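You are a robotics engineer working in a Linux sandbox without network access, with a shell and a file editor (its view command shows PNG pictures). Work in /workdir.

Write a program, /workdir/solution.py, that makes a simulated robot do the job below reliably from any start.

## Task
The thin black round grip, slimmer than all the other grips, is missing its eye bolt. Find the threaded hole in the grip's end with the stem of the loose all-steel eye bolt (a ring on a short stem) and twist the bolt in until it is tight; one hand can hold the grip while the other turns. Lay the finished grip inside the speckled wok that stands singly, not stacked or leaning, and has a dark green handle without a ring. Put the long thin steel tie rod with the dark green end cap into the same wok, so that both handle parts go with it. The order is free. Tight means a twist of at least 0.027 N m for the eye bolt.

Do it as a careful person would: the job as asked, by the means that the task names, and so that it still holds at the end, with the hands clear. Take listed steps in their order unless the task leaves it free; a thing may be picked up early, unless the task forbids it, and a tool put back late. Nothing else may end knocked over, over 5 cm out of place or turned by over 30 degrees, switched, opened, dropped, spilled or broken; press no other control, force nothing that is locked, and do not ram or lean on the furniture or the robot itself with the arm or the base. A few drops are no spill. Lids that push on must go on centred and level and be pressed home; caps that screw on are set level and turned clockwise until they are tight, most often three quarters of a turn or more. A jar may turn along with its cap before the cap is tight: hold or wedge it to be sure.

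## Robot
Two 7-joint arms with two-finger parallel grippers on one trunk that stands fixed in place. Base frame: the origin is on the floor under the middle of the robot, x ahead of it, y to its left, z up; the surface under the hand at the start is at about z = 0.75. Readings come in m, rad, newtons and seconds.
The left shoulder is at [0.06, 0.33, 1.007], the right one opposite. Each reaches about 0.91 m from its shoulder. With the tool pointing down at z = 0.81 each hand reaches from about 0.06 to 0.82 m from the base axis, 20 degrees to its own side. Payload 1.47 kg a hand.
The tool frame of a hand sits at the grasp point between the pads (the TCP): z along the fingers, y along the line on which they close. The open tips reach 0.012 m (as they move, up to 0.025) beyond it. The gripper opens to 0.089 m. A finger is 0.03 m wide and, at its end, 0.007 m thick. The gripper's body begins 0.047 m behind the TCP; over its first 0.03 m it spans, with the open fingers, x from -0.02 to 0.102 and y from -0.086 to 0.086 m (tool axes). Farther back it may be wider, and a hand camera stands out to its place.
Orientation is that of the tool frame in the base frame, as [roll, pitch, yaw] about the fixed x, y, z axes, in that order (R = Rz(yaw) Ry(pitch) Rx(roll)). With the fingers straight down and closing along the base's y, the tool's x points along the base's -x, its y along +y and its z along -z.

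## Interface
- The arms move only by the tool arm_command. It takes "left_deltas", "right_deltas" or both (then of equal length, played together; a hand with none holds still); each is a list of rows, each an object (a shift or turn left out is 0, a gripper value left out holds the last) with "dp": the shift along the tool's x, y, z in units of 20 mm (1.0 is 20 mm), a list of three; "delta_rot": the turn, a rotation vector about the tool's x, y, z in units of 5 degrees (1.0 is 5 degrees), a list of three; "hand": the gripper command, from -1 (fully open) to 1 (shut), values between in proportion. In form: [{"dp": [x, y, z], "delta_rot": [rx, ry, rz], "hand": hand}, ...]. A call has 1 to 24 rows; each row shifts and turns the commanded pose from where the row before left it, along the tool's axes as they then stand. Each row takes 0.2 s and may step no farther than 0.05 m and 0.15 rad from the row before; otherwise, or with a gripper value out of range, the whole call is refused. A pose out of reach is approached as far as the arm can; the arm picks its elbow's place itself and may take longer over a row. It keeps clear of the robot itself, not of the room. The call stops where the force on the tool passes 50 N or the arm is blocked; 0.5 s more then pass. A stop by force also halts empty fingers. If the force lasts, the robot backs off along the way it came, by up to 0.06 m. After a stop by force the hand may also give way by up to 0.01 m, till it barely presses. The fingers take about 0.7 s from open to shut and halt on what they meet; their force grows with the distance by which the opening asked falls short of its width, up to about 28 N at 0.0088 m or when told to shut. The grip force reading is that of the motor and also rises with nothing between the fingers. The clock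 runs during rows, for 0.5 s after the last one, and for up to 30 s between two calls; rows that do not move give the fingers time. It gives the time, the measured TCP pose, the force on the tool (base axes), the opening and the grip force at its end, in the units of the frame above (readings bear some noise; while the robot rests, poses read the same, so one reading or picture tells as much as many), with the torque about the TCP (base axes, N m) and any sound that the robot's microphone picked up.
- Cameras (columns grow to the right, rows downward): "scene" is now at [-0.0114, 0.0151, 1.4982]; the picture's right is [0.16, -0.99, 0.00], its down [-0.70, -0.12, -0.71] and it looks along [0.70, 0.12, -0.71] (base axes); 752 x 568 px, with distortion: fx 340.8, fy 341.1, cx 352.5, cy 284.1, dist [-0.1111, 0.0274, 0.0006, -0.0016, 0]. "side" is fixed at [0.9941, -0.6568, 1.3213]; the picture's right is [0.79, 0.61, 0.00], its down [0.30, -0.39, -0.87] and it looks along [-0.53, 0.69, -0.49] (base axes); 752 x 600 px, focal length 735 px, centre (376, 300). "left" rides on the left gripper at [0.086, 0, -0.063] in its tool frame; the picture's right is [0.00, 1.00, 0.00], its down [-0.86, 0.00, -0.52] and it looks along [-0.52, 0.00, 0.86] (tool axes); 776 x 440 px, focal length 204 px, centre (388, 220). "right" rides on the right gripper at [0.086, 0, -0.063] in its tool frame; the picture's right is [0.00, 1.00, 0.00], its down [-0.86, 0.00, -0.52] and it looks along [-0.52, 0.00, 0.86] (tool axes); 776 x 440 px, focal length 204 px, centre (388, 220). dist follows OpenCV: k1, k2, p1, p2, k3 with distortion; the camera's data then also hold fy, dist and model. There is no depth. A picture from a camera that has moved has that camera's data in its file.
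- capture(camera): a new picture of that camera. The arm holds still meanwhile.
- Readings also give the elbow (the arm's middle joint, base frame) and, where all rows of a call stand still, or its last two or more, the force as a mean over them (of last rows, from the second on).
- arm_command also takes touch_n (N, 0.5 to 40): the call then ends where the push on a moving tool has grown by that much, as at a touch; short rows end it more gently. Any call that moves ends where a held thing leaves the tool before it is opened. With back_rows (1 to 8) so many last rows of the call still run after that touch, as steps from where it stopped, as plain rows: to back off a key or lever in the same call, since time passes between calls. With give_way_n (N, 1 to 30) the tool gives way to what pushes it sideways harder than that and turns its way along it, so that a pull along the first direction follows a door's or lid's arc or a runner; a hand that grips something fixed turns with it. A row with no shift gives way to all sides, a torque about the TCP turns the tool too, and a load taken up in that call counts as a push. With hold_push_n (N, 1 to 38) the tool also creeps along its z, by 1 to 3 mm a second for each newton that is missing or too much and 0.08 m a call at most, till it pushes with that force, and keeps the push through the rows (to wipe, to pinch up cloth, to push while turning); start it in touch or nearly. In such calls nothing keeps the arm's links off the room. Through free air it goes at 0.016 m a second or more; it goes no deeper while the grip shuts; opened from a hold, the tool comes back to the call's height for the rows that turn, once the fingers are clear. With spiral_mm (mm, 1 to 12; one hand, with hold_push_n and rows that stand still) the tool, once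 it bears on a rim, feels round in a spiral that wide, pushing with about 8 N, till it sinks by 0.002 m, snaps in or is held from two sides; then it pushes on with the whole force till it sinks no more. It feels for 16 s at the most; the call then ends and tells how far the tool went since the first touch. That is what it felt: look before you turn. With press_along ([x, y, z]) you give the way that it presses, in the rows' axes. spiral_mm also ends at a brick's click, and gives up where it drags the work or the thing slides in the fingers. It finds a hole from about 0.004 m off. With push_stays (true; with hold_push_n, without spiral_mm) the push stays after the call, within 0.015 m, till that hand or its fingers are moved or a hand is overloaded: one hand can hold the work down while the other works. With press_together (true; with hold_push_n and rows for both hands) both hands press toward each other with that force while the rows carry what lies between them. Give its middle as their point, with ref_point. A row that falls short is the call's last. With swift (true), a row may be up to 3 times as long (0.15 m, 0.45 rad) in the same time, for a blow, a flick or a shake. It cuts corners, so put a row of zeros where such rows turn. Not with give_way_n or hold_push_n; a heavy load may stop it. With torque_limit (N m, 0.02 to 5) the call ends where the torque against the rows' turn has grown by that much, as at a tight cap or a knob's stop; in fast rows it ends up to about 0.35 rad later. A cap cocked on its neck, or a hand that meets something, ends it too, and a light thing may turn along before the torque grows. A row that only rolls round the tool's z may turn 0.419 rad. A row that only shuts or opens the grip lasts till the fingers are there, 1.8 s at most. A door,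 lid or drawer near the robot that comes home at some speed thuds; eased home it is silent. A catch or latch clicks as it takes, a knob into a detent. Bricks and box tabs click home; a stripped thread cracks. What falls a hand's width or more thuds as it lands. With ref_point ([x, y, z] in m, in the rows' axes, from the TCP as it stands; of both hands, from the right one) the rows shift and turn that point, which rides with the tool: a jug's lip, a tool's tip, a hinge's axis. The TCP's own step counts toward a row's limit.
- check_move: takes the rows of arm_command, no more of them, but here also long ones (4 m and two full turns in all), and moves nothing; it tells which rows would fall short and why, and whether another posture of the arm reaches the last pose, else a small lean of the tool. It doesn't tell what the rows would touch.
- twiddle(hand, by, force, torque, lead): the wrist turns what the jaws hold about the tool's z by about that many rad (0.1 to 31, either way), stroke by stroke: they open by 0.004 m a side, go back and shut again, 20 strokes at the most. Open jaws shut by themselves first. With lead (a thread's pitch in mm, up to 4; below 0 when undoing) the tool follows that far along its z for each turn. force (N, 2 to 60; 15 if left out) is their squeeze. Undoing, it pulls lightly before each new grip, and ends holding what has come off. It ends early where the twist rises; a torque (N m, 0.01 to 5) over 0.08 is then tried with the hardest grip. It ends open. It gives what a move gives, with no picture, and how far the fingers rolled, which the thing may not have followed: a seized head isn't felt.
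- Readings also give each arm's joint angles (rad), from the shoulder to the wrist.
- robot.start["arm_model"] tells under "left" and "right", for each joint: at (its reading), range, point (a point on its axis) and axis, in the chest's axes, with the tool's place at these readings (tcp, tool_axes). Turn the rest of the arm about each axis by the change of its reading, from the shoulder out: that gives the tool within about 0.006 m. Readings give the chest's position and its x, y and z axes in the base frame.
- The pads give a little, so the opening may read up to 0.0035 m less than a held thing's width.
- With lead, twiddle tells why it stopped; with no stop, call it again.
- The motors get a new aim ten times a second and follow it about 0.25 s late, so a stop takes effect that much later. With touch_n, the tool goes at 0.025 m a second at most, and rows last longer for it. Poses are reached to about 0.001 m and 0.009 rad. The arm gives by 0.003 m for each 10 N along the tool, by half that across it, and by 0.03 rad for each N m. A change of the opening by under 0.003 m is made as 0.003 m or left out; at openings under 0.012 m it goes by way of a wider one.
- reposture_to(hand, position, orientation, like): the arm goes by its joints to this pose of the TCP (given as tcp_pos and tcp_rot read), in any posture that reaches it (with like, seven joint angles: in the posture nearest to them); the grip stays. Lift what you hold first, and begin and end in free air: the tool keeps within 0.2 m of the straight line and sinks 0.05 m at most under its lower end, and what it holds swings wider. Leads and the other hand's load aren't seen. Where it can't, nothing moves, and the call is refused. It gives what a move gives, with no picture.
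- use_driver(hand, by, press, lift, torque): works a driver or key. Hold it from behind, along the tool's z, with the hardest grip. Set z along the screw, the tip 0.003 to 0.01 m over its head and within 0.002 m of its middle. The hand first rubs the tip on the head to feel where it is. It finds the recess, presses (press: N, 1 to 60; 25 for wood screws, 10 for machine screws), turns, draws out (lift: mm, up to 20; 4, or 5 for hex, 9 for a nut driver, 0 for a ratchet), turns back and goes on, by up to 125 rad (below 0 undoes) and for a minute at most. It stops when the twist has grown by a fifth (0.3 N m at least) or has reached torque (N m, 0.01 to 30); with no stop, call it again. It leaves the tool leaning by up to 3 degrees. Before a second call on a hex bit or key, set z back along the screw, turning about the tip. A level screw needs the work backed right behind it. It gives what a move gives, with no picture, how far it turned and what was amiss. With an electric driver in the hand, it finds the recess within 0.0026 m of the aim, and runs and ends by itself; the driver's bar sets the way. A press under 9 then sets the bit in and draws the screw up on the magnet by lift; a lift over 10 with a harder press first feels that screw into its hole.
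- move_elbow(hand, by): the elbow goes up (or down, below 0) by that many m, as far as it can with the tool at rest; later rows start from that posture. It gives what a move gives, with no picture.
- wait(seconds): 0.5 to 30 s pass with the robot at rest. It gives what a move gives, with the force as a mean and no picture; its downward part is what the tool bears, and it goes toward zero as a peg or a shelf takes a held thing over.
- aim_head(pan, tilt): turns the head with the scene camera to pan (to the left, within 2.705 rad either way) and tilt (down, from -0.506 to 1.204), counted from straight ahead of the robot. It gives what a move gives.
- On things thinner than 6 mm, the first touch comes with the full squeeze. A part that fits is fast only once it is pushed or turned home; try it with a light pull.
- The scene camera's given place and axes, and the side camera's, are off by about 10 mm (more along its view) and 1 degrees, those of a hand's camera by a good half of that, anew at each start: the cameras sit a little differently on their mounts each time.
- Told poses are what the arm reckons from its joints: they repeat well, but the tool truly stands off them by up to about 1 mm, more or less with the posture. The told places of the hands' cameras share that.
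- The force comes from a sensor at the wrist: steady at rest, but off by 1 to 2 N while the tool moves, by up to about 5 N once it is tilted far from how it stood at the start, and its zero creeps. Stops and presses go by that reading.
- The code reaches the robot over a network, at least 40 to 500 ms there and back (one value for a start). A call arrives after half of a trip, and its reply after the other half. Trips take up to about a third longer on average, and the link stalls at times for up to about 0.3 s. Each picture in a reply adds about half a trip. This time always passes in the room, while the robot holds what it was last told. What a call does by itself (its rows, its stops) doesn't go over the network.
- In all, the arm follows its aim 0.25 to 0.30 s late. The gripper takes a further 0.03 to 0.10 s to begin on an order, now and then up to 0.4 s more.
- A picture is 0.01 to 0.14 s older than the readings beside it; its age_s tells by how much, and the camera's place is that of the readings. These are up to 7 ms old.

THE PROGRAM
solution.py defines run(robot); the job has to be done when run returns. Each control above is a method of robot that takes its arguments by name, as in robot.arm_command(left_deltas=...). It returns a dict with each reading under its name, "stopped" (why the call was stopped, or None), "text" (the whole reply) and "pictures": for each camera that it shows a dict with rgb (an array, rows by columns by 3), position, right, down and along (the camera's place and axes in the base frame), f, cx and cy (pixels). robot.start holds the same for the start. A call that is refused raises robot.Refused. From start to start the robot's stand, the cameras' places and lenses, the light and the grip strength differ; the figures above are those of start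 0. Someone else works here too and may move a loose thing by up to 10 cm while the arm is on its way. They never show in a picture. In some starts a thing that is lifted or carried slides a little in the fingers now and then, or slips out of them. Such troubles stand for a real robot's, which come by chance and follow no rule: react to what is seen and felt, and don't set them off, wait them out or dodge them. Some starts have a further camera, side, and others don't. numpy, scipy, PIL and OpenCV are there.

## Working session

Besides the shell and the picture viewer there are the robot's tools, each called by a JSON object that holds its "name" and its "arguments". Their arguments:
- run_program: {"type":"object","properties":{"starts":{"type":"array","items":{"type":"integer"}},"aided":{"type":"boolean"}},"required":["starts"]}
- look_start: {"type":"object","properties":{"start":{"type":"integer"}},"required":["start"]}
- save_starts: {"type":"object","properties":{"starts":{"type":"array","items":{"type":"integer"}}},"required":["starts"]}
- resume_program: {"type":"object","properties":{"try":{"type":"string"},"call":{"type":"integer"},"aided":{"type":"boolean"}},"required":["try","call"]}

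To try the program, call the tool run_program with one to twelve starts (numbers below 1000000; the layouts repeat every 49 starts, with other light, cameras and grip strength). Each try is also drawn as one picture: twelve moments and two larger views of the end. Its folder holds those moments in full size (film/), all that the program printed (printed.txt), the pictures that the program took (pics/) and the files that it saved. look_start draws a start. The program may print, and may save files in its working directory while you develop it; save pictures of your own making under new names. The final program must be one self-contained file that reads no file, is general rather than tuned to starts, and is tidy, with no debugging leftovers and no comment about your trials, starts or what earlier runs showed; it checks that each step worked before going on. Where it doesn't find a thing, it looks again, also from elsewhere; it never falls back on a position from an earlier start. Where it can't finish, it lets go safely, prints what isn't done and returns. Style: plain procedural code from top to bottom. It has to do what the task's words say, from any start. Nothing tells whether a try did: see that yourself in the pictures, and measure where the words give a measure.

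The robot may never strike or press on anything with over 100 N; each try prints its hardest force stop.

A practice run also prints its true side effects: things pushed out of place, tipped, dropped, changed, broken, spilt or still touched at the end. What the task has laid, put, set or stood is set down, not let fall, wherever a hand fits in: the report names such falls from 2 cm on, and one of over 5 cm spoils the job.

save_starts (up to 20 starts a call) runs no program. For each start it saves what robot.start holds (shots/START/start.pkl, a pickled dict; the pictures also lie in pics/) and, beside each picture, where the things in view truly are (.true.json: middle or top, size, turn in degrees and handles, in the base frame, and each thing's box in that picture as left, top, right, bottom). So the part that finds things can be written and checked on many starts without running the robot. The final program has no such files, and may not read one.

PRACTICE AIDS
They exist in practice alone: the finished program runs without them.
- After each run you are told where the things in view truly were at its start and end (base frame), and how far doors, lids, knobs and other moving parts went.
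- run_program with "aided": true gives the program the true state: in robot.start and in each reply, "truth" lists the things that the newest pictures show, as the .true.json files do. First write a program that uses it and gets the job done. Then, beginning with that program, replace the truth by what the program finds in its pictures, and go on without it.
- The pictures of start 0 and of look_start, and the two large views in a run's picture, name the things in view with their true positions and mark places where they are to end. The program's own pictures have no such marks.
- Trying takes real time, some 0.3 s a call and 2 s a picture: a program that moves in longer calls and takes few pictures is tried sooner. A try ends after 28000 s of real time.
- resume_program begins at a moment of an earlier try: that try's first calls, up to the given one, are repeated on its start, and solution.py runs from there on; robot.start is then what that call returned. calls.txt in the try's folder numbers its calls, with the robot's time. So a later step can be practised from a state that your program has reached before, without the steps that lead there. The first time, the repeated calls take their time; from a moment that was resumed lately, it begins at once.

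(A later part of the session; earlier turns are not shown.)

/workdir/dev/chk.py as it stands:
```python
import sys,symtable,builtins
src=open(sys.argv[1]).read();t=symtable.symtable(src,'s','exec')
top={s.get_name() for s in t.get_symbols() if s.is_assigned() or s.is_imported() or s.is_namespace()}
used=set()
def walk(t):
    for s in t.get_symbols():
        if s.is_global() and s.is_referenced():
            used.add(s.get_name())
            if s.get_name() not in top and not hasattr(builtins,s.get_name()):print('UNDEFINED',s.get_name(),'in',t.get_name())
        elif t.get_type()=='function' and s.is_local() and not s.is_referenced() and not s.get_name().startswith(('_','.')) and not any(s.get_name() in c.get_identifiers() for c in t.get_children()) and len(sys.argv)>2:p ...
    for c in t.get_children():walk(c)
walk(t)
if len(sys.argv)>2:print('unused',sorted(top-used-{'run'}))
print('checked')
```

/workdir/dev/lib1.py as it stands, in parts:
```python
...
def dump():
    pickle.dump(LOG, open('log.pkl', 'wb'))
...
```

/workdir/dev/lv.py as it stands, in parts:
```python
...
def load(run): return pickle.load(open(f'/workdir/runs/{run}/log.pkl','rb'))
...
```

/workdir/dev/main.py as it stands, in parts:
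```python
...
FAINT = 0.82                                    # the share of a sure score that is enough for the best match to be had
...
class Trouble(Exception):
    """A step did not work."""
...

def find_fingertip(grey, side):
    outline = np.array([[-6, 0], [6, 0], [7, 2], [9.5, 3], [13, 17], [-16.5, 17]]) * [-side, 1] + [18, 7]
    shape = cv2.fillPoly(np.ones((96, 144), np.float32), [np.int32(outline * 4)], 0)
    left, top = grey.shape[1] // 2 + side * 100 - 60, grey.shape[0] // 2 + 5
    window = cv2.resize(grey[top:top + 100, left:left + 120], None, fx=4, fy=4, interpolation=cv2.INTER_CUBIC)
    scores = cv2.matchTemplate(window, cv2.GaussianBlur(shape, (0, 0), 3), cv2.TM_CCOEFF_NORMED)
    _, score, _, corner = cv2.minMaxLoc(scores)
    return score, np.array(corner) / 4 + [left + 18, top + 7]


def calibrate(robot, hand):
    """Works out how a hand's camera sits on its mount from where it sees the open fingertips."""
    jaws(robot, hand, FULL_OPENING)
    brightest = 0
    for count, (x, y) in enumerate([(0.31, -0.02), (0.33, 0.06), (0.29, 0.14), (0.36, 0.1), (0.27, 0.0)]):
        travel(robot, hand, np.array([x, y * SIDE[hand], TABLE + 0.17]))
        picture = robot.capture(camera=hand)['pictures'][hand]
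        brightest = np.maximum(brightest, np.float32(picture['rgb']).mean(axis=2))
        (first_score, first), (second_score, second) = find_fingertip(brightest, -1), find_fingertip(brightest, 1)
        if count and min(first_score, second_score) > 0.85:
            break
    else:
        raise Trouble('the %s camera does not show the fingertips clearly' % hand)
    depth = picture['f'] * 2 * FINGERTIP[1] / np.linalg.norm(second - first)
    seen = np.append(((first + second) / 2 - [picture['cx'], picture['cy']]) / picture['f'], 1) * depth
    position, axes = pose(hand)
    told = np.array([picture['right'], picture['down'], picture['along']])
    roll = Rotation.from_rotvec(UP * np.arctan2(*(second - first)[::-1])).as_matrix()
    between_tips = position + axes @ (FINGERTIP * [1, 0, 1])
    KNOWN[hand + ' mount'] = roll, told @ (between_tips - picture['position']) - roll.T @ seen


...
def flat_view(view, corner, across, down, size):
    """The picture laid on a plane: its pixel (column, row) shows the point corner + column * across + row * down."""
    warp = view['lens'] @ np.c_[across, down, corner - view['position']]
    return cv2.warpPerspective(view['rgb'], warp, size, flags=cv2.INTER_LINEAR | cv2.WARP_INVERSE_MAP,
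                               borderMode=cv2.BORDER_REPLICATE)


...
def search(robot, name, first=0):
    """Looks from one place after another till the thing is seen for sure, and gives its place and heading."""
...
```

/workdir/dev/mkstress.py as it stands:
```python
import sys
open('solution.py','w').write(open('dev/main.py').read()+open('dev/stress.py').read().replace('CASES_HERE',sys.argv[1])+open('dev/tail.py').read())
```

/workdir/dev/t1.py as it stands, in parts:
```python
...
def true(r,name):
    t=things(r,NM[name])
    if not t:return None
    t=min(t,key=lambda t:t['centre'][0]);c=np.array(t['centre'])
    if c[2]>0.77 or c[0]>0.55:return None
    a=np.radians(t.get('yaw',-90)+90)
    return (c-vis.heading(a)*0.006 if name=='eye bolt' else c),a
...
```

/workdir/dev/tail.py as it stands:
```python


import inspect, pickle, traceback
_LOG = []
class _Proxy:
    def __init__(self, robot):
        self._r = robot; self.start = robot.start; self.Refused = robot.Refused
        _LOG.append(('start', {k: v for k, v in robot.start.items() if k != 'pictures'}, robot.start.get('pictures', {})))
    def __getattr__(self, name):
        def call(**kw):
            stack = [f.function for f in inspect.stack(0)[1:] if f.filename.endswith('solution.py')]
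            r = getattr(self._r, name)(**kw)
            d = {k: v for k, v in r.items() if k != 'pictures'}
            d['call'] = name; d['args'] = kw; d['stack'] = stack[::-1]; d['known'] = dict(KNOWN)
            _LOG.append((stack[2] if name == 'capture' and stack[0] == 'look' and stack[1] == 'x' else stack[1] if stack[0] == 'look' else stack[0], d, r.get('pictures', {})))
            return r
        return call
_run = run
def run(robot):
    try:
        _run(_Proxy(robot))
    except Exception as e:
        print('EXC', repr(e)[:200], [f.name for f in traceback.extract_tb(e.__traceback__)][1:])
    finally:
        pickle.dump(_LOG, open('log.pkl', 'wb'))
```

```bash
cd /workdir && python3 - <<'E'
s=open('dev/main.py').read()
a=s[s.index("def find_fingertip"):s.index("def calibrate")]
b='''def find_fingertip(grey, side):
    """The score and the pixel of a fingertip, which looks the wider the nearer the camera sits."""
    outline = np.array([[-6, 0], [6, 0], [7, 2], [9.5, 3], [13, 17], [-16.5, 17]])
    left, top = grey.shape[1] // 2 + side * 100 - 75, grey.shape[0] // 2
    window = cv2.resize(grey[top:top + 115, left:left + 150], None, fx=4, fy=4, interpolation=cv2.INTER_CUBIC)
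    scores = -1
    for scale in (0.88, 1, 1.15):
        shape = cv2.fillPoly(np.ones((96, 144), np.float32), [np.int32((outline * [-side * scale, 1] + [18, 7]) * 4)], 0)
        scores = np.maximum(scores, cv2.matchTemplate(window, cv2.GaussianBlur(shape, (0, 0), 3), cv2.TM_CCOEFF_NORMED))
    _, score, _, corner = cv2.minMaxLoc(scores)
    return score, np.array(corner) / 4 + [left + 18, top + 7]


'''
s=s.replace(a,b)
a='''            break
    else:
        raise Trouble('the %s camera does not show'''
b='''            break
    if min(first_score, second_score) < 0.85 * FAINT:
        raise Trouble('the %s camera does not show'''
assert s.count(a)==1
s=s.replace(a,b)
open('dev/main.py','w').write(s)
E
cp dev/main.py dev/main_v30.py; python3 dev/chk.py dev/main.py u; cp dev/main_v29.py dev/old.py
cat > dev/calcmp.py <<'E'
import sys,numpy as np,cv2,pickle
sys.path.insert(0,'dev')
import main as M, old as O
seen=pickle.load(open('dev/calfiles.pkl','rb'))
rows=[]
for s,fs in sorted(seen.items()):
    b=np.maximum(*[np.float32(cv2.imread(f)).mean(axis=2) for f in fs])
    o=[O.find_fingertip(b,k) for k in(-1,1)];n=[M.find_fingertip(b,k) for k in(-1,1)]
    rows.append((min(n[0][0],n[1][0]),s,max(np.abs(o[k][1]-n[k][1]).max() for k in(0,1))))
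print([(round(a,3),s,d) for a,s,d in sorted(rows)[:8]],'max shift',max(r[2] for r in rows))
E
python3 dev/calcmp.py; ls shots | wc -l; df -h /workdir | tail -1
```

```text
unused []
checked
[(0.928, 96, np.float64(1.0)), (0.932, 22, np.float64(0.75)), (0.933, 52, np.float64(0.75)), (0.941, 87, np.float64(0.0)), (0.941, 39, np.float64(1.0)), (0.942, 83, np.float64(0.0)), (0.942, 45, np.float64(0.0)), (0.945, 42, np.float64(1.0))] max shift 1.0
30
/dev/vda        252G  9.3G   72G  12% /
```

{"name": "save_starts", "arguments": {"starts": [1000,1001,1002,1003,1004,1005,1006,1007,1008,1009,1010,1011,1012,1013,1014,1015,1016,1017,1018,1019]}}

```text
shots/1000: start.pkl, pics/000_scene.true.json, pics/000_right.true.json, pics/000_left.true.json, pics/000_side.true.json
shots/1001: start.pkl, pics/000_scene.true.json, pics/000_right.true.json, pics/000_left.true.json, pics/000_side.true.json
shots/1002: start.pkl, pics/000_scene.true.json, pics/000_right.true.json, pics/000_left.true.json, pics/000_side.true.json
shots/1003: start.pkl, pics/000_scene.true.json, pics/000_right.true.json, pics/000_left.true.json, pics/000_side.true.json
shots/1004: start.pkl, pics/000_scene.true.json, pics/000_right.true.json, pics/000_left.true.json, pics/000_side.true.json
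shots/1005: start.pkl, pics/000_scene.true.json, pics/000_right.true.json, pics/000_left.true.json, pics/000_side.true.json
shots/1006: start.pkl, pics/000_scene.true.json, pics/000_right.true.json, pics/000_left.true.json, pics/000_side.true.json
shots/1007: start.pkl, pics/000_scene.true.json, pics/000_right.true.json, pics/000_left.true.json, pics/000_side.true.json
shots/1008: start.pkl, pics/000_scene.true.json, pics/000_right.true.json, pics/000_left.true.json, pics/000_side.true.json
shots/1009: start.pkl, pics/000_scene.true.json, pics/000_right.true.json, pics/000_left.true.json, pics/000_side.true.json
shots/1010: start.pkl, pics/000_scene.true.json, pics/000_right.true.json, pics/000_left.true.json, pics/000_side.true.json
shots/1011: start.pkl, pics/000_scene.true.json, pics/000_right.true.json, pics/000_left.true.json, pics/000_side.true.json
shots/1012: start.pkl, pics/000_scene.true.json, pics/000_right.true.json, pics/000_left.true.json, pics/000_side.true.json
shots/1013: start.pkl, pics/000_scene.true.json, pics/000_right.true.json, pics/000_left.true.json, pics/000_side.true.json
shots/1014: start.pkl, pics/000_scene.true.json, pics/000_right.true.json, pics/000_left.true.json, pics/000_side.true.json
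shots/1015: start.pkl, pics/000_scene.true.json, pics/000_right.true.json, pics/000_left.true.json, pics/000_side.true.json
shots/1016: start.pkl, pics/000_scene.true.json, pics/000_right.true.json, pics/000_left.true.json, pics/000_side.true.json
shots/1017: start.pkl, pics/000_scene.true.json, pics/000_right.true.json, pics/000_left.true.json, pics/000_side.true.json
shots/1018: start.pkl, pics/000_scene.true.json, pics/000_right.true.json, pics/000_left.true.json, pics/000_side.true.json
shots/1019: start.pkl, pics/000_scene.true.json, pics/000_right.true.json, pics/000_left.true.json, pics/000_side.true.json
```

{"name": "save_starts", "arguments": {"starts": [1020,1021,1022,1023,1024,1025,1026,1027,1028,1029,1030,1031,1032,1033,1034,1035,1036,1037,1038,1039]}}

```text
shots/1020: start.pkl, pics/000_scene.true.json, pics/000_right.true.json, pics/000_left.true.json, pics/000_side.true.json
shots/1021: start.pkl, pics/000_scene.true.json, pics/000_right.true.json, pics/000_left.true.json, pics/000_side.true.json
shots/1022: start.pkl, pics/000_scene.true.json, pics/000_right.true.json, pics/000_left.true.json, pics/000_side.true.json
shots/1023: start.pkl, pics/000_scene.true.json, pics/000_right.true.json, pics/000_left.true.json, pics/000_side.true.json
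shots/1024: start.pkl, pics/000_scene.true.json, pics/000_right.true.json, pics/000_left.true.json, pics/000_side.true.json
shots/1025: start.pkl, pics/000_scene.true.json, pics/000_right.true.json, pics/000_left.true.json, pics/000_side.true.json
shots/1026: start.pkl, pics/000_scene.true.json, pics/000_right.true.json, pics/000_left.true.json, pics/000_side.true.json
shots/1027: start.pkl, pics/000_scene.true.json, pics/000_right.true.json, pics/000_left.true.json, pics/000_side.true.json
shots/1028: start.pkl, pics/000_scene.true.json, pics/000_right.true.json, pics/000_left.true.json, pics/000_side.true.json
shots/1029: start.pkl, pics/000_scene.true.json, pics/000_right.true.json, pics/000_left.true.json, pics/000_side.true.json
shots/1030: start.pkl, pics/000_scene.true.json, pics/000_right.true.json, pics/000_left.true.json, pics/000_side.true.json
shots/1031: start.pkl, pics/000_scene.true.json, pics/000_right.true.json, pics/000_left.true.json, pics/000_side.true.json
shots/1032: start.pkl, pics/000_scene.true.json, pics/000_right.true.json, pics/000_left.true.json, pics/000_side.true.json
shots/1033: start.pkl, pics/000_scene.true.json, pics/000_right.true.json, pics/000_left.true.json, pics/000_side.true.json
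shots/1034: start.pkl, pics/000_scene.true.json, pics/000_right.true.json, pics/000_left.true.json, pics/000_side.true.json
shots/1035: start.pkl, pics/000_scene.true.json, pics/000_right.true.json, pics/000_left.true.json, pics/000_side.true.json
shots/1036: start.pkl, pics/000_scene.true.json, pics/000_right.true.json, pics/000_left.true.json, pics/000_side.true.json
shots/1037: start.pkl, pics/000_scene.true.json, pics/000_right.true.json, pics/000_left.true.json, pics/000_side.true.json
shots/1038: start.pkl, pics/000_scene.true.json, pics/000_right.true.json, pics/000_left.true.json, pics/000_side.true.json
shots/1039: start.pkl, pics/000_scene.true.json, pics/000_right.true.json, pics/000_left.true.json, pics/000_side.true.json
```

{"name": "save_starts", "arguments": {"starts": [1040,1041,1042,1043,1044,1045,1046,1047,1048,1049,1050,1051,1052,1053,1054,1055,1056,1057,1058,1059]}}

```text
shots/1040: start.pkl, pics/000_scene.true.json, pics/000_right.true.json, pics/000_left.true.json, pics/000_side.true.json
shots/1041: start.pkl, pics/000_scene.true.json, pics/000_right.true.json, pics/000_left.true.json, pics/000_side.true.json
shots/1042: start.pkl, pics/000_scene.true.json, pics/000_right.true.json, pics/000_left.true.json, pics/000_side.true.json
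shots/1043: start.pkl, pics/000_scene.true.json, pics/000_right.true.json, pics/000_left.true.json, pics/000_side.true.json
shots/1044: start.pkl, pics/000_scene.true.json, pics/000_right.true.json, pics/000_left.true.json, pics/000_side.true.json
shots/1045: start.pkl, pics/000_scene.true.json, pics/000_right.true.json, pics/000_left.true.json, pics/000_side.true.json
shots/1046: start.pkl, pics/000_scene.true.json, pics/000_right.true.json, pics/000_left.true.json, pics/000_side.true.json
shots/1047: start.pkl, pics/000_scene.true.json, pics/000_right.true.json, pics/000_left.true.json, pics/000_side.true.json
shots/1048: start.pkl, pics/000_scene.true.json, pics/000_right.true.json, pics/000_left.true.json, pics/000_side.true.json
shots/1049: start.pkl, pics/000_scene.true.json, pics/000_right.true.json, pics/000_left.true.json, pics/000_side.true.json
shots/1050: start.pkl, pics/000_scene.true.json, pics/000_right.true.json, pics/000_left.true.json, pics/000_side.true.json
shots/1051: start.pkl, pics/000_scene.true.json, pics/000_right.true.json, pics/000_left.true.json, pics/000_side.true.json
shots/1052: start.pkl, pics/000_scene.true.json, pics/000_right.true.json, pics/000_left.true.json, pics/000_side.true.json
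shots/1053: start.pkl, pics/000_scene.true.json, pics/000_right.true.json, pics/000_left.true.json, pics/000_side.true.json
shots/1054: start.pkl, pics/000_scene.true.json, pics/000_right.true.json, pics/000_left.true.json, pics/000_side.true.json
shots/1055: start.pkl, pics/000_scene.true.json, pics/000_right.true.json, pics/000_left.true.json, pics/000_side.true.json
shots/1056: start.pkl, pics/000_scene.true.json, pics/000_right.true.json, pics/000_left.true.json, pics/000_side.true.json
shots/1057: start.pkl, pics/000_scene.true.json, pics/000_right.true.json, pics/000_left.true.json, pics/000_side.true.json
shots/1058: start.pkl, pics/000_scene.true.json, pics/000_right.true.json, pics/000_left.true.json, pics/000_side.true.json
shots/1059: start.pkl, pics/000_scene.true.json, pics/000_right.true.json, pics/000_left.true.json, pics/000_side.true.json
```

{"name": "save_starts", "arguments": {"starts": [1060,1061,1062,1063,1064,1065,1066,1067,1068,1069,1070,1071,1072,1073,1074,1075,1076,1077,1078,1079]}}

```text
shots/1060: start.pkl, pics/000_scene.true.json, pics/000_right.true.json, pics/000_left.true.json, pics/000_side.true.json
shots/1061: start.pkl, pics/000_scene.true.json, pics/000_right.true.json, pics/000_left.true.json, pics/000_side.true.json
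shots/1062: start.pkl, pics/000_scene.true.json, pics/000_right.true.json, pics/000_left.true.json, pics/000_side.true.json
shots/1063: start.pkl, pics/000_scene.true.json, pics/000_right.true.json, pics/000_left.true.json, pics/000_side.true.json
shots/1064: start.pkl, pics/000_scene.true.json, pics/000_right.true.json, pics/000_left.true.json, pics/000_side.true.json
shots/1065: start.pkl, pics/000_scene.true.json, pics/000_right.true.json, pics/000_left.true.json, pics/000_side.true.json
shots/1066: start.pkl, pics/000_scene.true.json, pics/000_right.true.json, pics/000_left.true.json, pics/000_side.true.json
shots/1067: start.pkl, pics/000_scene.true.json, pics/000_right.true.json, pics/000_left.true.json, pics/000_side.true.json
shots/1068: start.pkl, pics/000_scene.true.json, pics/000_right.true.json, pics/000_left.true.json, pics/000_side.true.json
shots/1069: start.pkl, pics/000_scene.true.json, pics/000_right.true.json, pics/000_left.true.json, pics/000_side.true.json
shots/1070: start.pkl, pics/000_scene.true.json, pics/000_right.true.json, pics/000_left.true.json, pics/000_side.true.json
shots/1071: start.pkl, pics/000_scene.true.json, pics/000_right.true.json, pics/000_left.true.json, pics/000_side.true.json
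shots/1072: start.pkl, pics/000_scene.true.json, pics/000_right.true.json, pics/000_left.true.json, pics/000_side.true.json
shots/1073: start.pkl, pics/000_scene.true.json, pics/000_right.true.json, pics/000_left.true.json, pics/000_side.true.json
shots/1074: start.pkl, pics/000_scene.true.json, pics/000_right.true.json, pics/000_left.true.json, pics/000_side.true.json
shots/1075: start.pkl, pics/000_scene.true.json, pics/000_right.true.json, pics/000_left.true.json, pics/000_side.true.json
shots/1076: start.pkl, pics/000_scene.true.json, pics/000_right.true.json, pics/000_left.true.json, pics/000_side.true.json
shots/1077: start.pkl, pics/000_scene.true.json, pics/000_right.true.json, pics/000_left.true.json, pics/000_side.true.json
shots/1078: start.pkl, pics/000_scene.true.json, pics/000_right.true.json, pics/000_left.true.json, pics/000_side.true.json
shots/1079: start.pkl, pics/000_scene.true.json, pics/000_right.true.json, pics/000_left.true.json, pics/000_side.true.json
```

{"name": "save_starts", "arguments": {"starts": [1080,1081,1082,1083,1084,1085,1086,1087,1088,1089,1090,1091,1092,1093,1094,1095,1096,1097,1098,1099]}}

```text
shots/1080: start.pkl, pics/000_scene.true.json, pics/000_right.true.json, pics/000_left.true.json, pics/000_side.true.json
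shots/1081: start.pkl, pics/000_scene.true.json, pics/000_right.true.json, pics/000_left.true.json, pics/000_side.true.json
shots/1082: start.pkl, pics/000_scene.true.json, pics/000_right.true.json, pics/000_left.true.json, pics/000_side.true.json
shots/1083: start.pkl, pics/000_scene.true.json, pics/000_right.true.json, pics/000_left.true.json, pics/000_side.true.json
shots/1084: start.pkl, pics/000_scene.true.json, pics/000_right.true.json, pics/000_left.true.json, pics/000_side.true.json
shots/1085: start.pkl, pics/000_scene.true.json, pics/000_right.true.json, pics/000_left.true.json, pics/000_side.true.json
shots/1086: start.pkl, pics/000_scene.true.json, pics/000_right.true.json, pics/000_left.true.json, pics/000_side.true.json
shots/1087: start.pkl, pics/000_scene.true.json, pics/000_right.true.json, pics/000_left.true.json, pics/000_side.true.json
shots/1088: start.pkl, pics/000_scene.true.json, pics/000_right.true.json, pics/000_left.true.json, pics/000_side.true.json
shots/1089: start.pkl, pics/000_scene.true.json, pics/000_right.true.json, pics/000_left.true.json, pics/000_side.true.json
shots/1090: start.pkl, pics/000_scene.true.json, pics/000_right.true.json, pics/000_left.true.json, pics/000_side.true.json
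shots/1091: start.pkl, pics/000_scene.true.json, pics/000_right.true.json, pics/000_left.true.json, pics/000_side.true.json
shots/1092: start.pkl, pics/000_scene.true.json, pics/000_right.true.json, pics/000_left.true.json, pics/000_side.true.json
shots/1093: start.pkl, pics/000_scene.true.json, pics/000_right.true.json, pics/000_left.true.json, pics/000_side.true.json
shots/1094: start.pkl, pics/000_scene.true.json, pics/000_right.true.json, pics/000_left.true.json, pics/000_side.true.json
shots/1095: start.pkl, pics/000_scene.true.json, pics/000_right.true.json, pics/000_left.true.json, pics/000_side.true.json
shots/1096: start.pkl, pics/000_scene.true.json, pics/000_right.true.json, pics/000_left.true.json, pics/000_side.true.json
shots/1097: start.pkl, pics/000_scene.true.json, pics/000_right.true.json, pics/000_left.true.json, pics/000_side.true.json
shots/1098: start.pkl, pics/000_scene.true.json, pics/000_right.true.json, pics/000_left.true.json, pics/000_side.true.json
shots/1099: start.pkl, pics/000_scene.true.json, pics/000_right.true.json, pics/000_left.true.json, pics/000_side.true.json
```

{"name": "save_starts", "arguments": {"starts": [1100,1101,1102,1103,1104,1105,1106,1107,1108,1109,1110,1111,1112,1113,1114,1115,1116,1117,1118,1119]}}

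```text
shots/1100: start.pkl, pics/000_scene.true.json, pics/000_right.true.json, pics/000_left.true.json, pics/000_side.true.json
shots/1101: start.pkl, pics/000_scene.true.json, pics/000_right.true.json, pics/000_left.true.json, pics/000_side.true.json
shots/1102: start.pkl, pics/000_scene.true.json, pics/000_right.true.json, pics/000_left.true.json, pics/000_side.true.json
shots/1103: start.pkl, pics/000_scene.true.json, pics/000_right.true.json, pics/000_left.true.json, pics/000_side.true.json
shots/1104: start.pkl, pics/000_scene.true.json, pics/000_right.true.json, pics/000_left.true.json, pics/000_side.true.json
shots/1105: start.pkl, pics/000_scene.true.json, pics/000_right.true.json, pics/000_left.true.json, pics/000_side.true.json
shots/1106: start.pkl, pics/000_scene.true.json, pics/000_right.true.json, pics/000_left.true.json, pics/000_side.true.json
shots/1107: start.pkl, pics/000_scene.true.json, pics/000_right.true.json, pics/000_left.true.json, pics/000_side.true.json
shots/1108: start.pkl, pics/000_scene.true.json, pics/000_right.true.json, pics/000_left.true.json, pics/000_side.true.json
shots/1109: start.pkl, pics/000_scene.true.json, pics/000_right.true.json, pics/000_left.true.json, pics/000_side.true.json
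shots/1110: start.pkl, pics/000_scene.true.json, pics/000_right.true.json, pics/000_left.true.json, pics/000_side.true.json
shots/1111: start.pkl, pics/000_scene.true.json, pics/000_right.true.json, pics/000_left.true.json, pics/000_side.true.json
shots/1112: start.pkl, pics/000_scene.true.json, pics/000_right.true.json, pics/000_left.true.json, pics/000_side.true.json
shots/1113: start.pkl, pics/000_scene.true.json, pics/000_right.true.json, pics/000_left.true.json, pics/000_side.true.json
shots/1114: start.pkl, pics/000_scene.true.json, pics/000_right.true.json, pics/000_left.true.json, pics/000_side.true.json
shots/1115: start.pkl, pics/000_scene.true.json, pics/000_right.true.json, pics/000_left.true.json, pics/000_side.true.json
shots/1116: start.pkl, pics/000_scene.true.json, pics/000_right.true.json, pics/000_left.true.json, pics/000_side.true.json
shots/1117: start.pkl, pics/000_scene.true.json, pics/000_right.true.json, pics/000_left.true.json, pics/000_side.true.json
shots/1118: start.pkl, pics/000_scene.true.json, pics/000_right.true.json, pics/000_left.true.json, pics/000_side.true.json
shots/1119: start.pkl, pics/000_scene.true.json, pics/000_right.true.json, pics/000_left.true.json, pics/000_side.true.json
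```

{"name": "save_starts", "arguments": {"starts": [1120,1121,1122,1123,1124,1125,1126,1127,1128,1129,1130,1131,1132,1133,1134,1135,1136,1137,1138,1139]}}

```text
shots/1120: start.pkl, pics/000_scene.true.json, pics/000_right.true.json, pics/000_left.true.json, pics/000_side.true.json
shots/1121: start.pkl, pics/000_scene.true.json, pics/000_right.true.json, pics/000_left.true.json, pics/000_side.true.json
shots/1122: start.pkl, pics/000_scene.true.json, pics/000_right.true.json, pics/000_left.true.json, pics/000_side.true.json
shots/1123: start.pkl, pics/000_scene.true.json, pics/000_right.true.json, pics/000_left.true.json, pics/000_side.true.json
shots/1124: start.pkl, pics/000_scene.true.json, pics/000_right.true.json, pics/000_left.true.json, pics/000_side.true.json
shots/1125: start.pkl, pics/000_scene.true.json, pics/000_right.true.json, pics/000_left.true.json, pics/000_side.true.json
shots/1126: start.pkl, pics/000_scene.true.json, pics/000_right.true.json, pics/000_left.true.json, pics/000_side.true.json
shots/1127: start.pkl, pics/000_scene.true.json, pics/000_right.true.json, pics/000_left.true.json, pics/000_side.true.json
shots/1128: start.pkl, pics/000_scene.true.json, pics/000_right.true.json, pics/000_left.true.json, pics/000_side.true.json
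shots/1129: start.pkl, pics/000_scene.true.json, pics/000_right.true.json, pics/000_left.true.json, pics/000_side.true.json
shots/1130: start.pkl, pics/000_scene.true.json, pics/000_right.true.json, pics/000_left.true.json, pics/000_side.true.json
shots/1131: start.pkl, pics/000_scene.true.json, pics/000_right.true.json, pics/000_left.true.json, pics/000_side.true.json
shots/1132: start.pkl, pics/000_scene.true.json, pics/000_right.true.json, pics/000_left.true.json, pics/000_side.true.json
shots/1133: start.pkl, pics/000_scene.true.json, pics/000_right.true.json, pics/000_left.true.json, pics/000_side.true.json
shots/1134: start.pkl, pics/000_scene.true.json, pics/000_right.true.json, pics/000_left.true.json, pics/000_side.true.json
shots/1135: start.pkl, pics/000_scene.true.json, pics/000_right.true.json, pics/000_left.true.json, pics/000_side.true.json
shots/1136: start.pkl, pics/000_scene.true.json, pics/000_right.true.json, pics/000_left.true.json, pics/000_side.true.json
shots/1137: start.pkl, pics/000_scene.true.json, pics/000_right.true.json, pics/000_left.true.json, pics/000_side.true.json
shots/1138: start.pkl, pics/000_scene.true.json, pics/000_right.true.json, pics/000_left.true.json, pics/000_side.true.json
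shots/1139: start.pkl, pics/000_scene.true.json, pics/000_right.true.json, pics/000_left.true.json, pics/000_side.true.json
```

{"name": "save_starts", "arguments": {"starts": [1140,1141,1142,1143,1144,1145,1146,1147,1148,1149,1150,1151,1152,1153,1154,1155,1156,1157,1158,1159]}}

```text
shots/1140: start.pkl, pics/000_scene.true.json, pics/000_right.true.json, pics/000_left.true.json, pics/000_side.true.json
shots/1141: start.pkl, pics/000_scene.true.json, pics/000_right.true.json, pics/000_left.true.json, pics/000_side.true.json
shots/1142: start.pkl, pics/000_scene.true.json, pics/000_right.true.json, pics/000_left.true.json, pics/000_side.true.json
shots/1143: start.pkl, pics/000_scene.true.json, pics/000_right.true.json, pics/000_left.true.json, pics/000_side.true.json
shots/1144: start.pkl, pics/000_scene.true.json, pics/000_right.true.json, pics/000_left.true.json, pics/000_side.true.json
shots/1145: start.pkl, pics/000_scene.true.json, pics/000_right.true.json, pics/000_left.true.json, pics/000_side.true.json
shots/1146: start.pkl, pics/000_scene.true.json, pics/000_right.true.json, pics/000_left.true.json, pics/000_side.true.json
shots/1147: start.pkl, pics/000_scene.true.json, pics/000_right.true.json, pics/000_left.true.json, pics/000_side.true.json
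shots/1148: start.pkl, pics/000_scene.true.json, pics/000_right.true.json, pics/000_left.true.json, pics/000_side.true.json
shots/1149: start.pkl, pics/000_scene.true.json, pics/000_right.true.json, pics/000_left.true.json, pics/000_side.true.json
shots/1150: start.pkl, pics/000_scene.true.json, pics/000_right.true.json, pics/000_left.true.json, pics/000_side.true.json
shots/1151: start.pkl, pics/000_scene.true.json, pics/000_right.true.json, pics/000_left.true.json, pics/000_side.true.json
shots/1152: start.pkl, pics/000_scene.true.json, pics/000_right.true.json, pics/000_left.true.json, pics/000_side.true.json
shots/1153: start.pkl, pics/000_scene.true.json, pics/000_right.true.json, pics/000_left.true.json, pics/000_side.true.json
shots/1154: start.pkl, pics/000_scene.true.json, pics/000_right.true.json, pics/000_left.true.json, pics/000_side.true.json
shots/1155: start.pkl, pics/000_scene.true.json, pics/000_right.true.json, pics/000_left.true.json, pics/000_side.true.json
shots/1156: start.pkl, pics/000_scene.true.json, pics/000_right.true.json, pics/000_left.true.json, pics/000_side.true.json
shots/1157: start.pkl, pics/000_scene.true.json, pics/000_right.true.json, pics/000_left.true.json, pics/000_side.true.json
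shots/1158: start.pkl, pics/000_scene.true.json, pics/000_right.true.json, pics/000_left.true.json, pics/000_side.true.json
shots/1159: start.pkl, pics/000_scene.true.json, pics/000_right.true.json, pics/000_left.true.json, pics/000_side.true.json
```

```bash
cd /workdir && cat > dev/screen.py <<'E'
import sys,json,glob,numpy as np,cv2,pickle,re
sys.path.insert(0,'dev')
import main as M
np.set_printoptions(precision=2,suppress=True,linewidth=200)
def stats(f):
    im=cv2.imread(f)[...,::-1].astype(np.float32);j=json.load(open(f[:-4]+'.json'))
    told=np.array([j['right'],j['down'],j['along']]);lens=np.array([[j['f'],0,j['cx']],[0,j['f'],j['cy']],[0,0,1]])@told
    v=dict(rgb=im,position=np.array(j['position']),lens=lens)
    flat=M.flat_view(v,np.array([0.3,-0.3,0.75]),[0.002,0,0],[0,0.002,0],(80,280))
    col=np.median(flat.reshape(-1,3),axis=0)
    g=im.mean(axis=2)
    fin=im[385:400,205:225].reshape(-1,3)
    hp=g-cv2.GaussianBlur(g,(0,0),1.2)
    noise=1.48*np.median(abs(hp))
    gx=abs(cv2.Sobel(g,cv2.CV_32F,1,0,ksize=1));g2=abs(cv2.Sobel(cv2.GaussianBlur(g,(0,0),1.5),cv2.CV_32F,1,0,ksize=1))
    sharp=np.percentile(gx,99.5)/np.percentile(g2,99.5)
    (a,p),(b,q)=M.find_fingertip(g,-1),M.find_fingertip(g,1)
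    return dict(bright=col.mean(),rg=col[0]/col[1],bg=col[2]/col[1],noise=noise,sharp=sharp,sep=np.linalg.norm(q-p),mx=(p[0]+q[0])/2,my=(p[1]+q[1])/2,roll=q[1]-p[1],score=min(a,b),hi=np.percentile(flat.mean(axis=2),95),f=j['f'])
S={}
for d in sorted(glob.glob('shots/1[01]??')):
    S[int(d[6:])]=stats(d+'/pics/000_left.png')
T={}
for d in sorted(glob.glob('runs/0[23]*_start*')):
    s=int(re.search(r'start(\d+)',d).group(1))
    if s>=54 and s not in T:T[s]=stats(d+'/pics/000_left.png')
for k in S[1000]:
    o=sorted(S,key=lambda s:S[s][k]);t=[T[s][k] for s in T]
    print('%-6s tried %.2f..%.2f | low'%(k,min(t),max(t)),[(s,round(float(S[s][k]),2)) for s in o[:4]],'high',[(s,round(float(S[s][k]),2)) for s in o[-4:]])
lay={}
for s in S:
    t=json.load(open('shots/%d/pics/000_scene.true.json'%s));t=t if isinstance(t,list) else t.get('things',t)
    key=tuple(sorted((x['name'],)+tuple(np.round(x['centre'],2)) for x in t if x['name'] in('thin round grip','speckled wok','handle tie rod')))
    lay.setdefault(key,[]).append(s)
for k,v in lay.items():print(len(v),[(a[0][:6],float(a[1]),float(a[2])) for a in k],v[:3])
pickle.dump(S,open('dev/screen.pkl','wb'))
E
python3 dev/screen.py
```

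```text
bright tried 108.52..218.30 | low [(1079, 77.61), (1003, 120.9), (1133, 122.83), (1120, 127.0)] high [(1046, 201.94), (1028, 208.47), (1024, 210.19), (1020, 241.55)]
rg     tried 1.02..1.23 | low [(1020, 1.0), (1016, 1.01), (1118, 1.01), (1125, 1.02)] high [(1052, 1.17), (1022, 1.18), (1072, 1.18), (1012, 1.24)]
bg     tried 0.73..0.87 | low [(1022, 0.73), (1019, 0.76), (1072, 0.76), (1057, 0.76)] high [(1088, 0.89), (1141, 0.89), (1125, 0.9), (1159, 0.91)]
noise  tried 0.92..2.52 | low [(1039, 0.87), (1017, 0.89), (1009, 0.9), (1075, 0.9)] high [(1037, 2.61), (1122, 2.62), (1062, 2.62), (1012, 2.68)]
sharp  tried 1.58..3.59 | low [(1093, 1.56), (1121, 1.59), (1109, 1.63), (1039, 1.63)] high [(1063, 3.25), (1001, 3.32), (1034, 3.38), (1019, 3.42)]
sep    tried 133.92..286.10 | low [(1155, 131.3), (1102, 137.76), (1145, 138.07), (1039, 140.81)] high [(1097, 276.41), (1024, 281.36), (1072, 290.24), (1079, 291.82)]
mx     tried 351.62..431.50 | low [(1018, 347.5), (1043, 351.25), (1149, 352.25), (1138, 358.0)] high [(1057, 429.25), (1022, 430.88), (1053, 431.12), (1020, 432.38)]
my     tried 231.00..282.12 | low [(1036, 229.12), (1120, 231.12), (1069, 232.5), (1131, 234.0)] high [(1017, 281.5), (1042, 282.5), (1030, 282.88), (1052, 286.62)]
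roll   tried -65.50..46.25 | low [(1022, -71.5), (1057, -70.25), (1033, -68.0), (1149, -63.25)] high [(1016, 42.0), (1129, 42.75), (1082, 43.25), (1088, 43.25)]
score  tried 0.64..0.90 | low [(1063, 0.6), (1071, 0.62), (1085, 0.64), (1112, 0.64)] high [(1136, 0.91), (1038, 0.95), (1148, 0.96), (1093, 0.96)]
hi     tried 120.95..238.91 | low [(1079, 85.18), (1003, 131.79), (1133, 132.64), (1128, 138.46)] high [(1158, 214.56), (1024, 230.54), (1028, 231.07), (1020, 252.33)]
f      tried 204.20..204.20 | low [(1000, 204.2), (1001, 204.2), (1002, 204.2), (1003, 204.2)] high [(1156, 204.2), (1157, 204.2), (1158, 204.2), (1159, 204.2)]
24 [('handle', 0.44, 0.16), ('speckl', 0.74, 0.15), ('thin r', 0.36, -0.06)] [1000, 1006, 1012]
23 [('handle', 0.49, 0.11), ('speckl', 0.79, 0.1), ('thin r', 0.41, -0.1)] [1001, 1007, 1013]
32 [('handle', 0.39, 0.11), ('speckl', 0.69, 0.1), ('thin r', 0.31, -0.1)] [1002, 1008, 1014]
41 [('handle', 0.44, 0.11), ('speckl', 0.74, 0.1), ('thin r', 0.36, -0.1)] [1003, 1009, 1015]
20 [('handle', 0.44, 0.06), ('speckl', 0.74, 0.05), ('thin r', 0.36, -0.16)] [1004, 1010, 1029]
20 [('handle', 0.39, 0.06), ('speckl', 0.69, 0.05), ('thin r', 0.31, -0.16)] [1005, 1011, 1030]
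```

```bash
cd /workdir && cat dev/main.py dev/tail.py > solution.py
```

```text
(no output)
```

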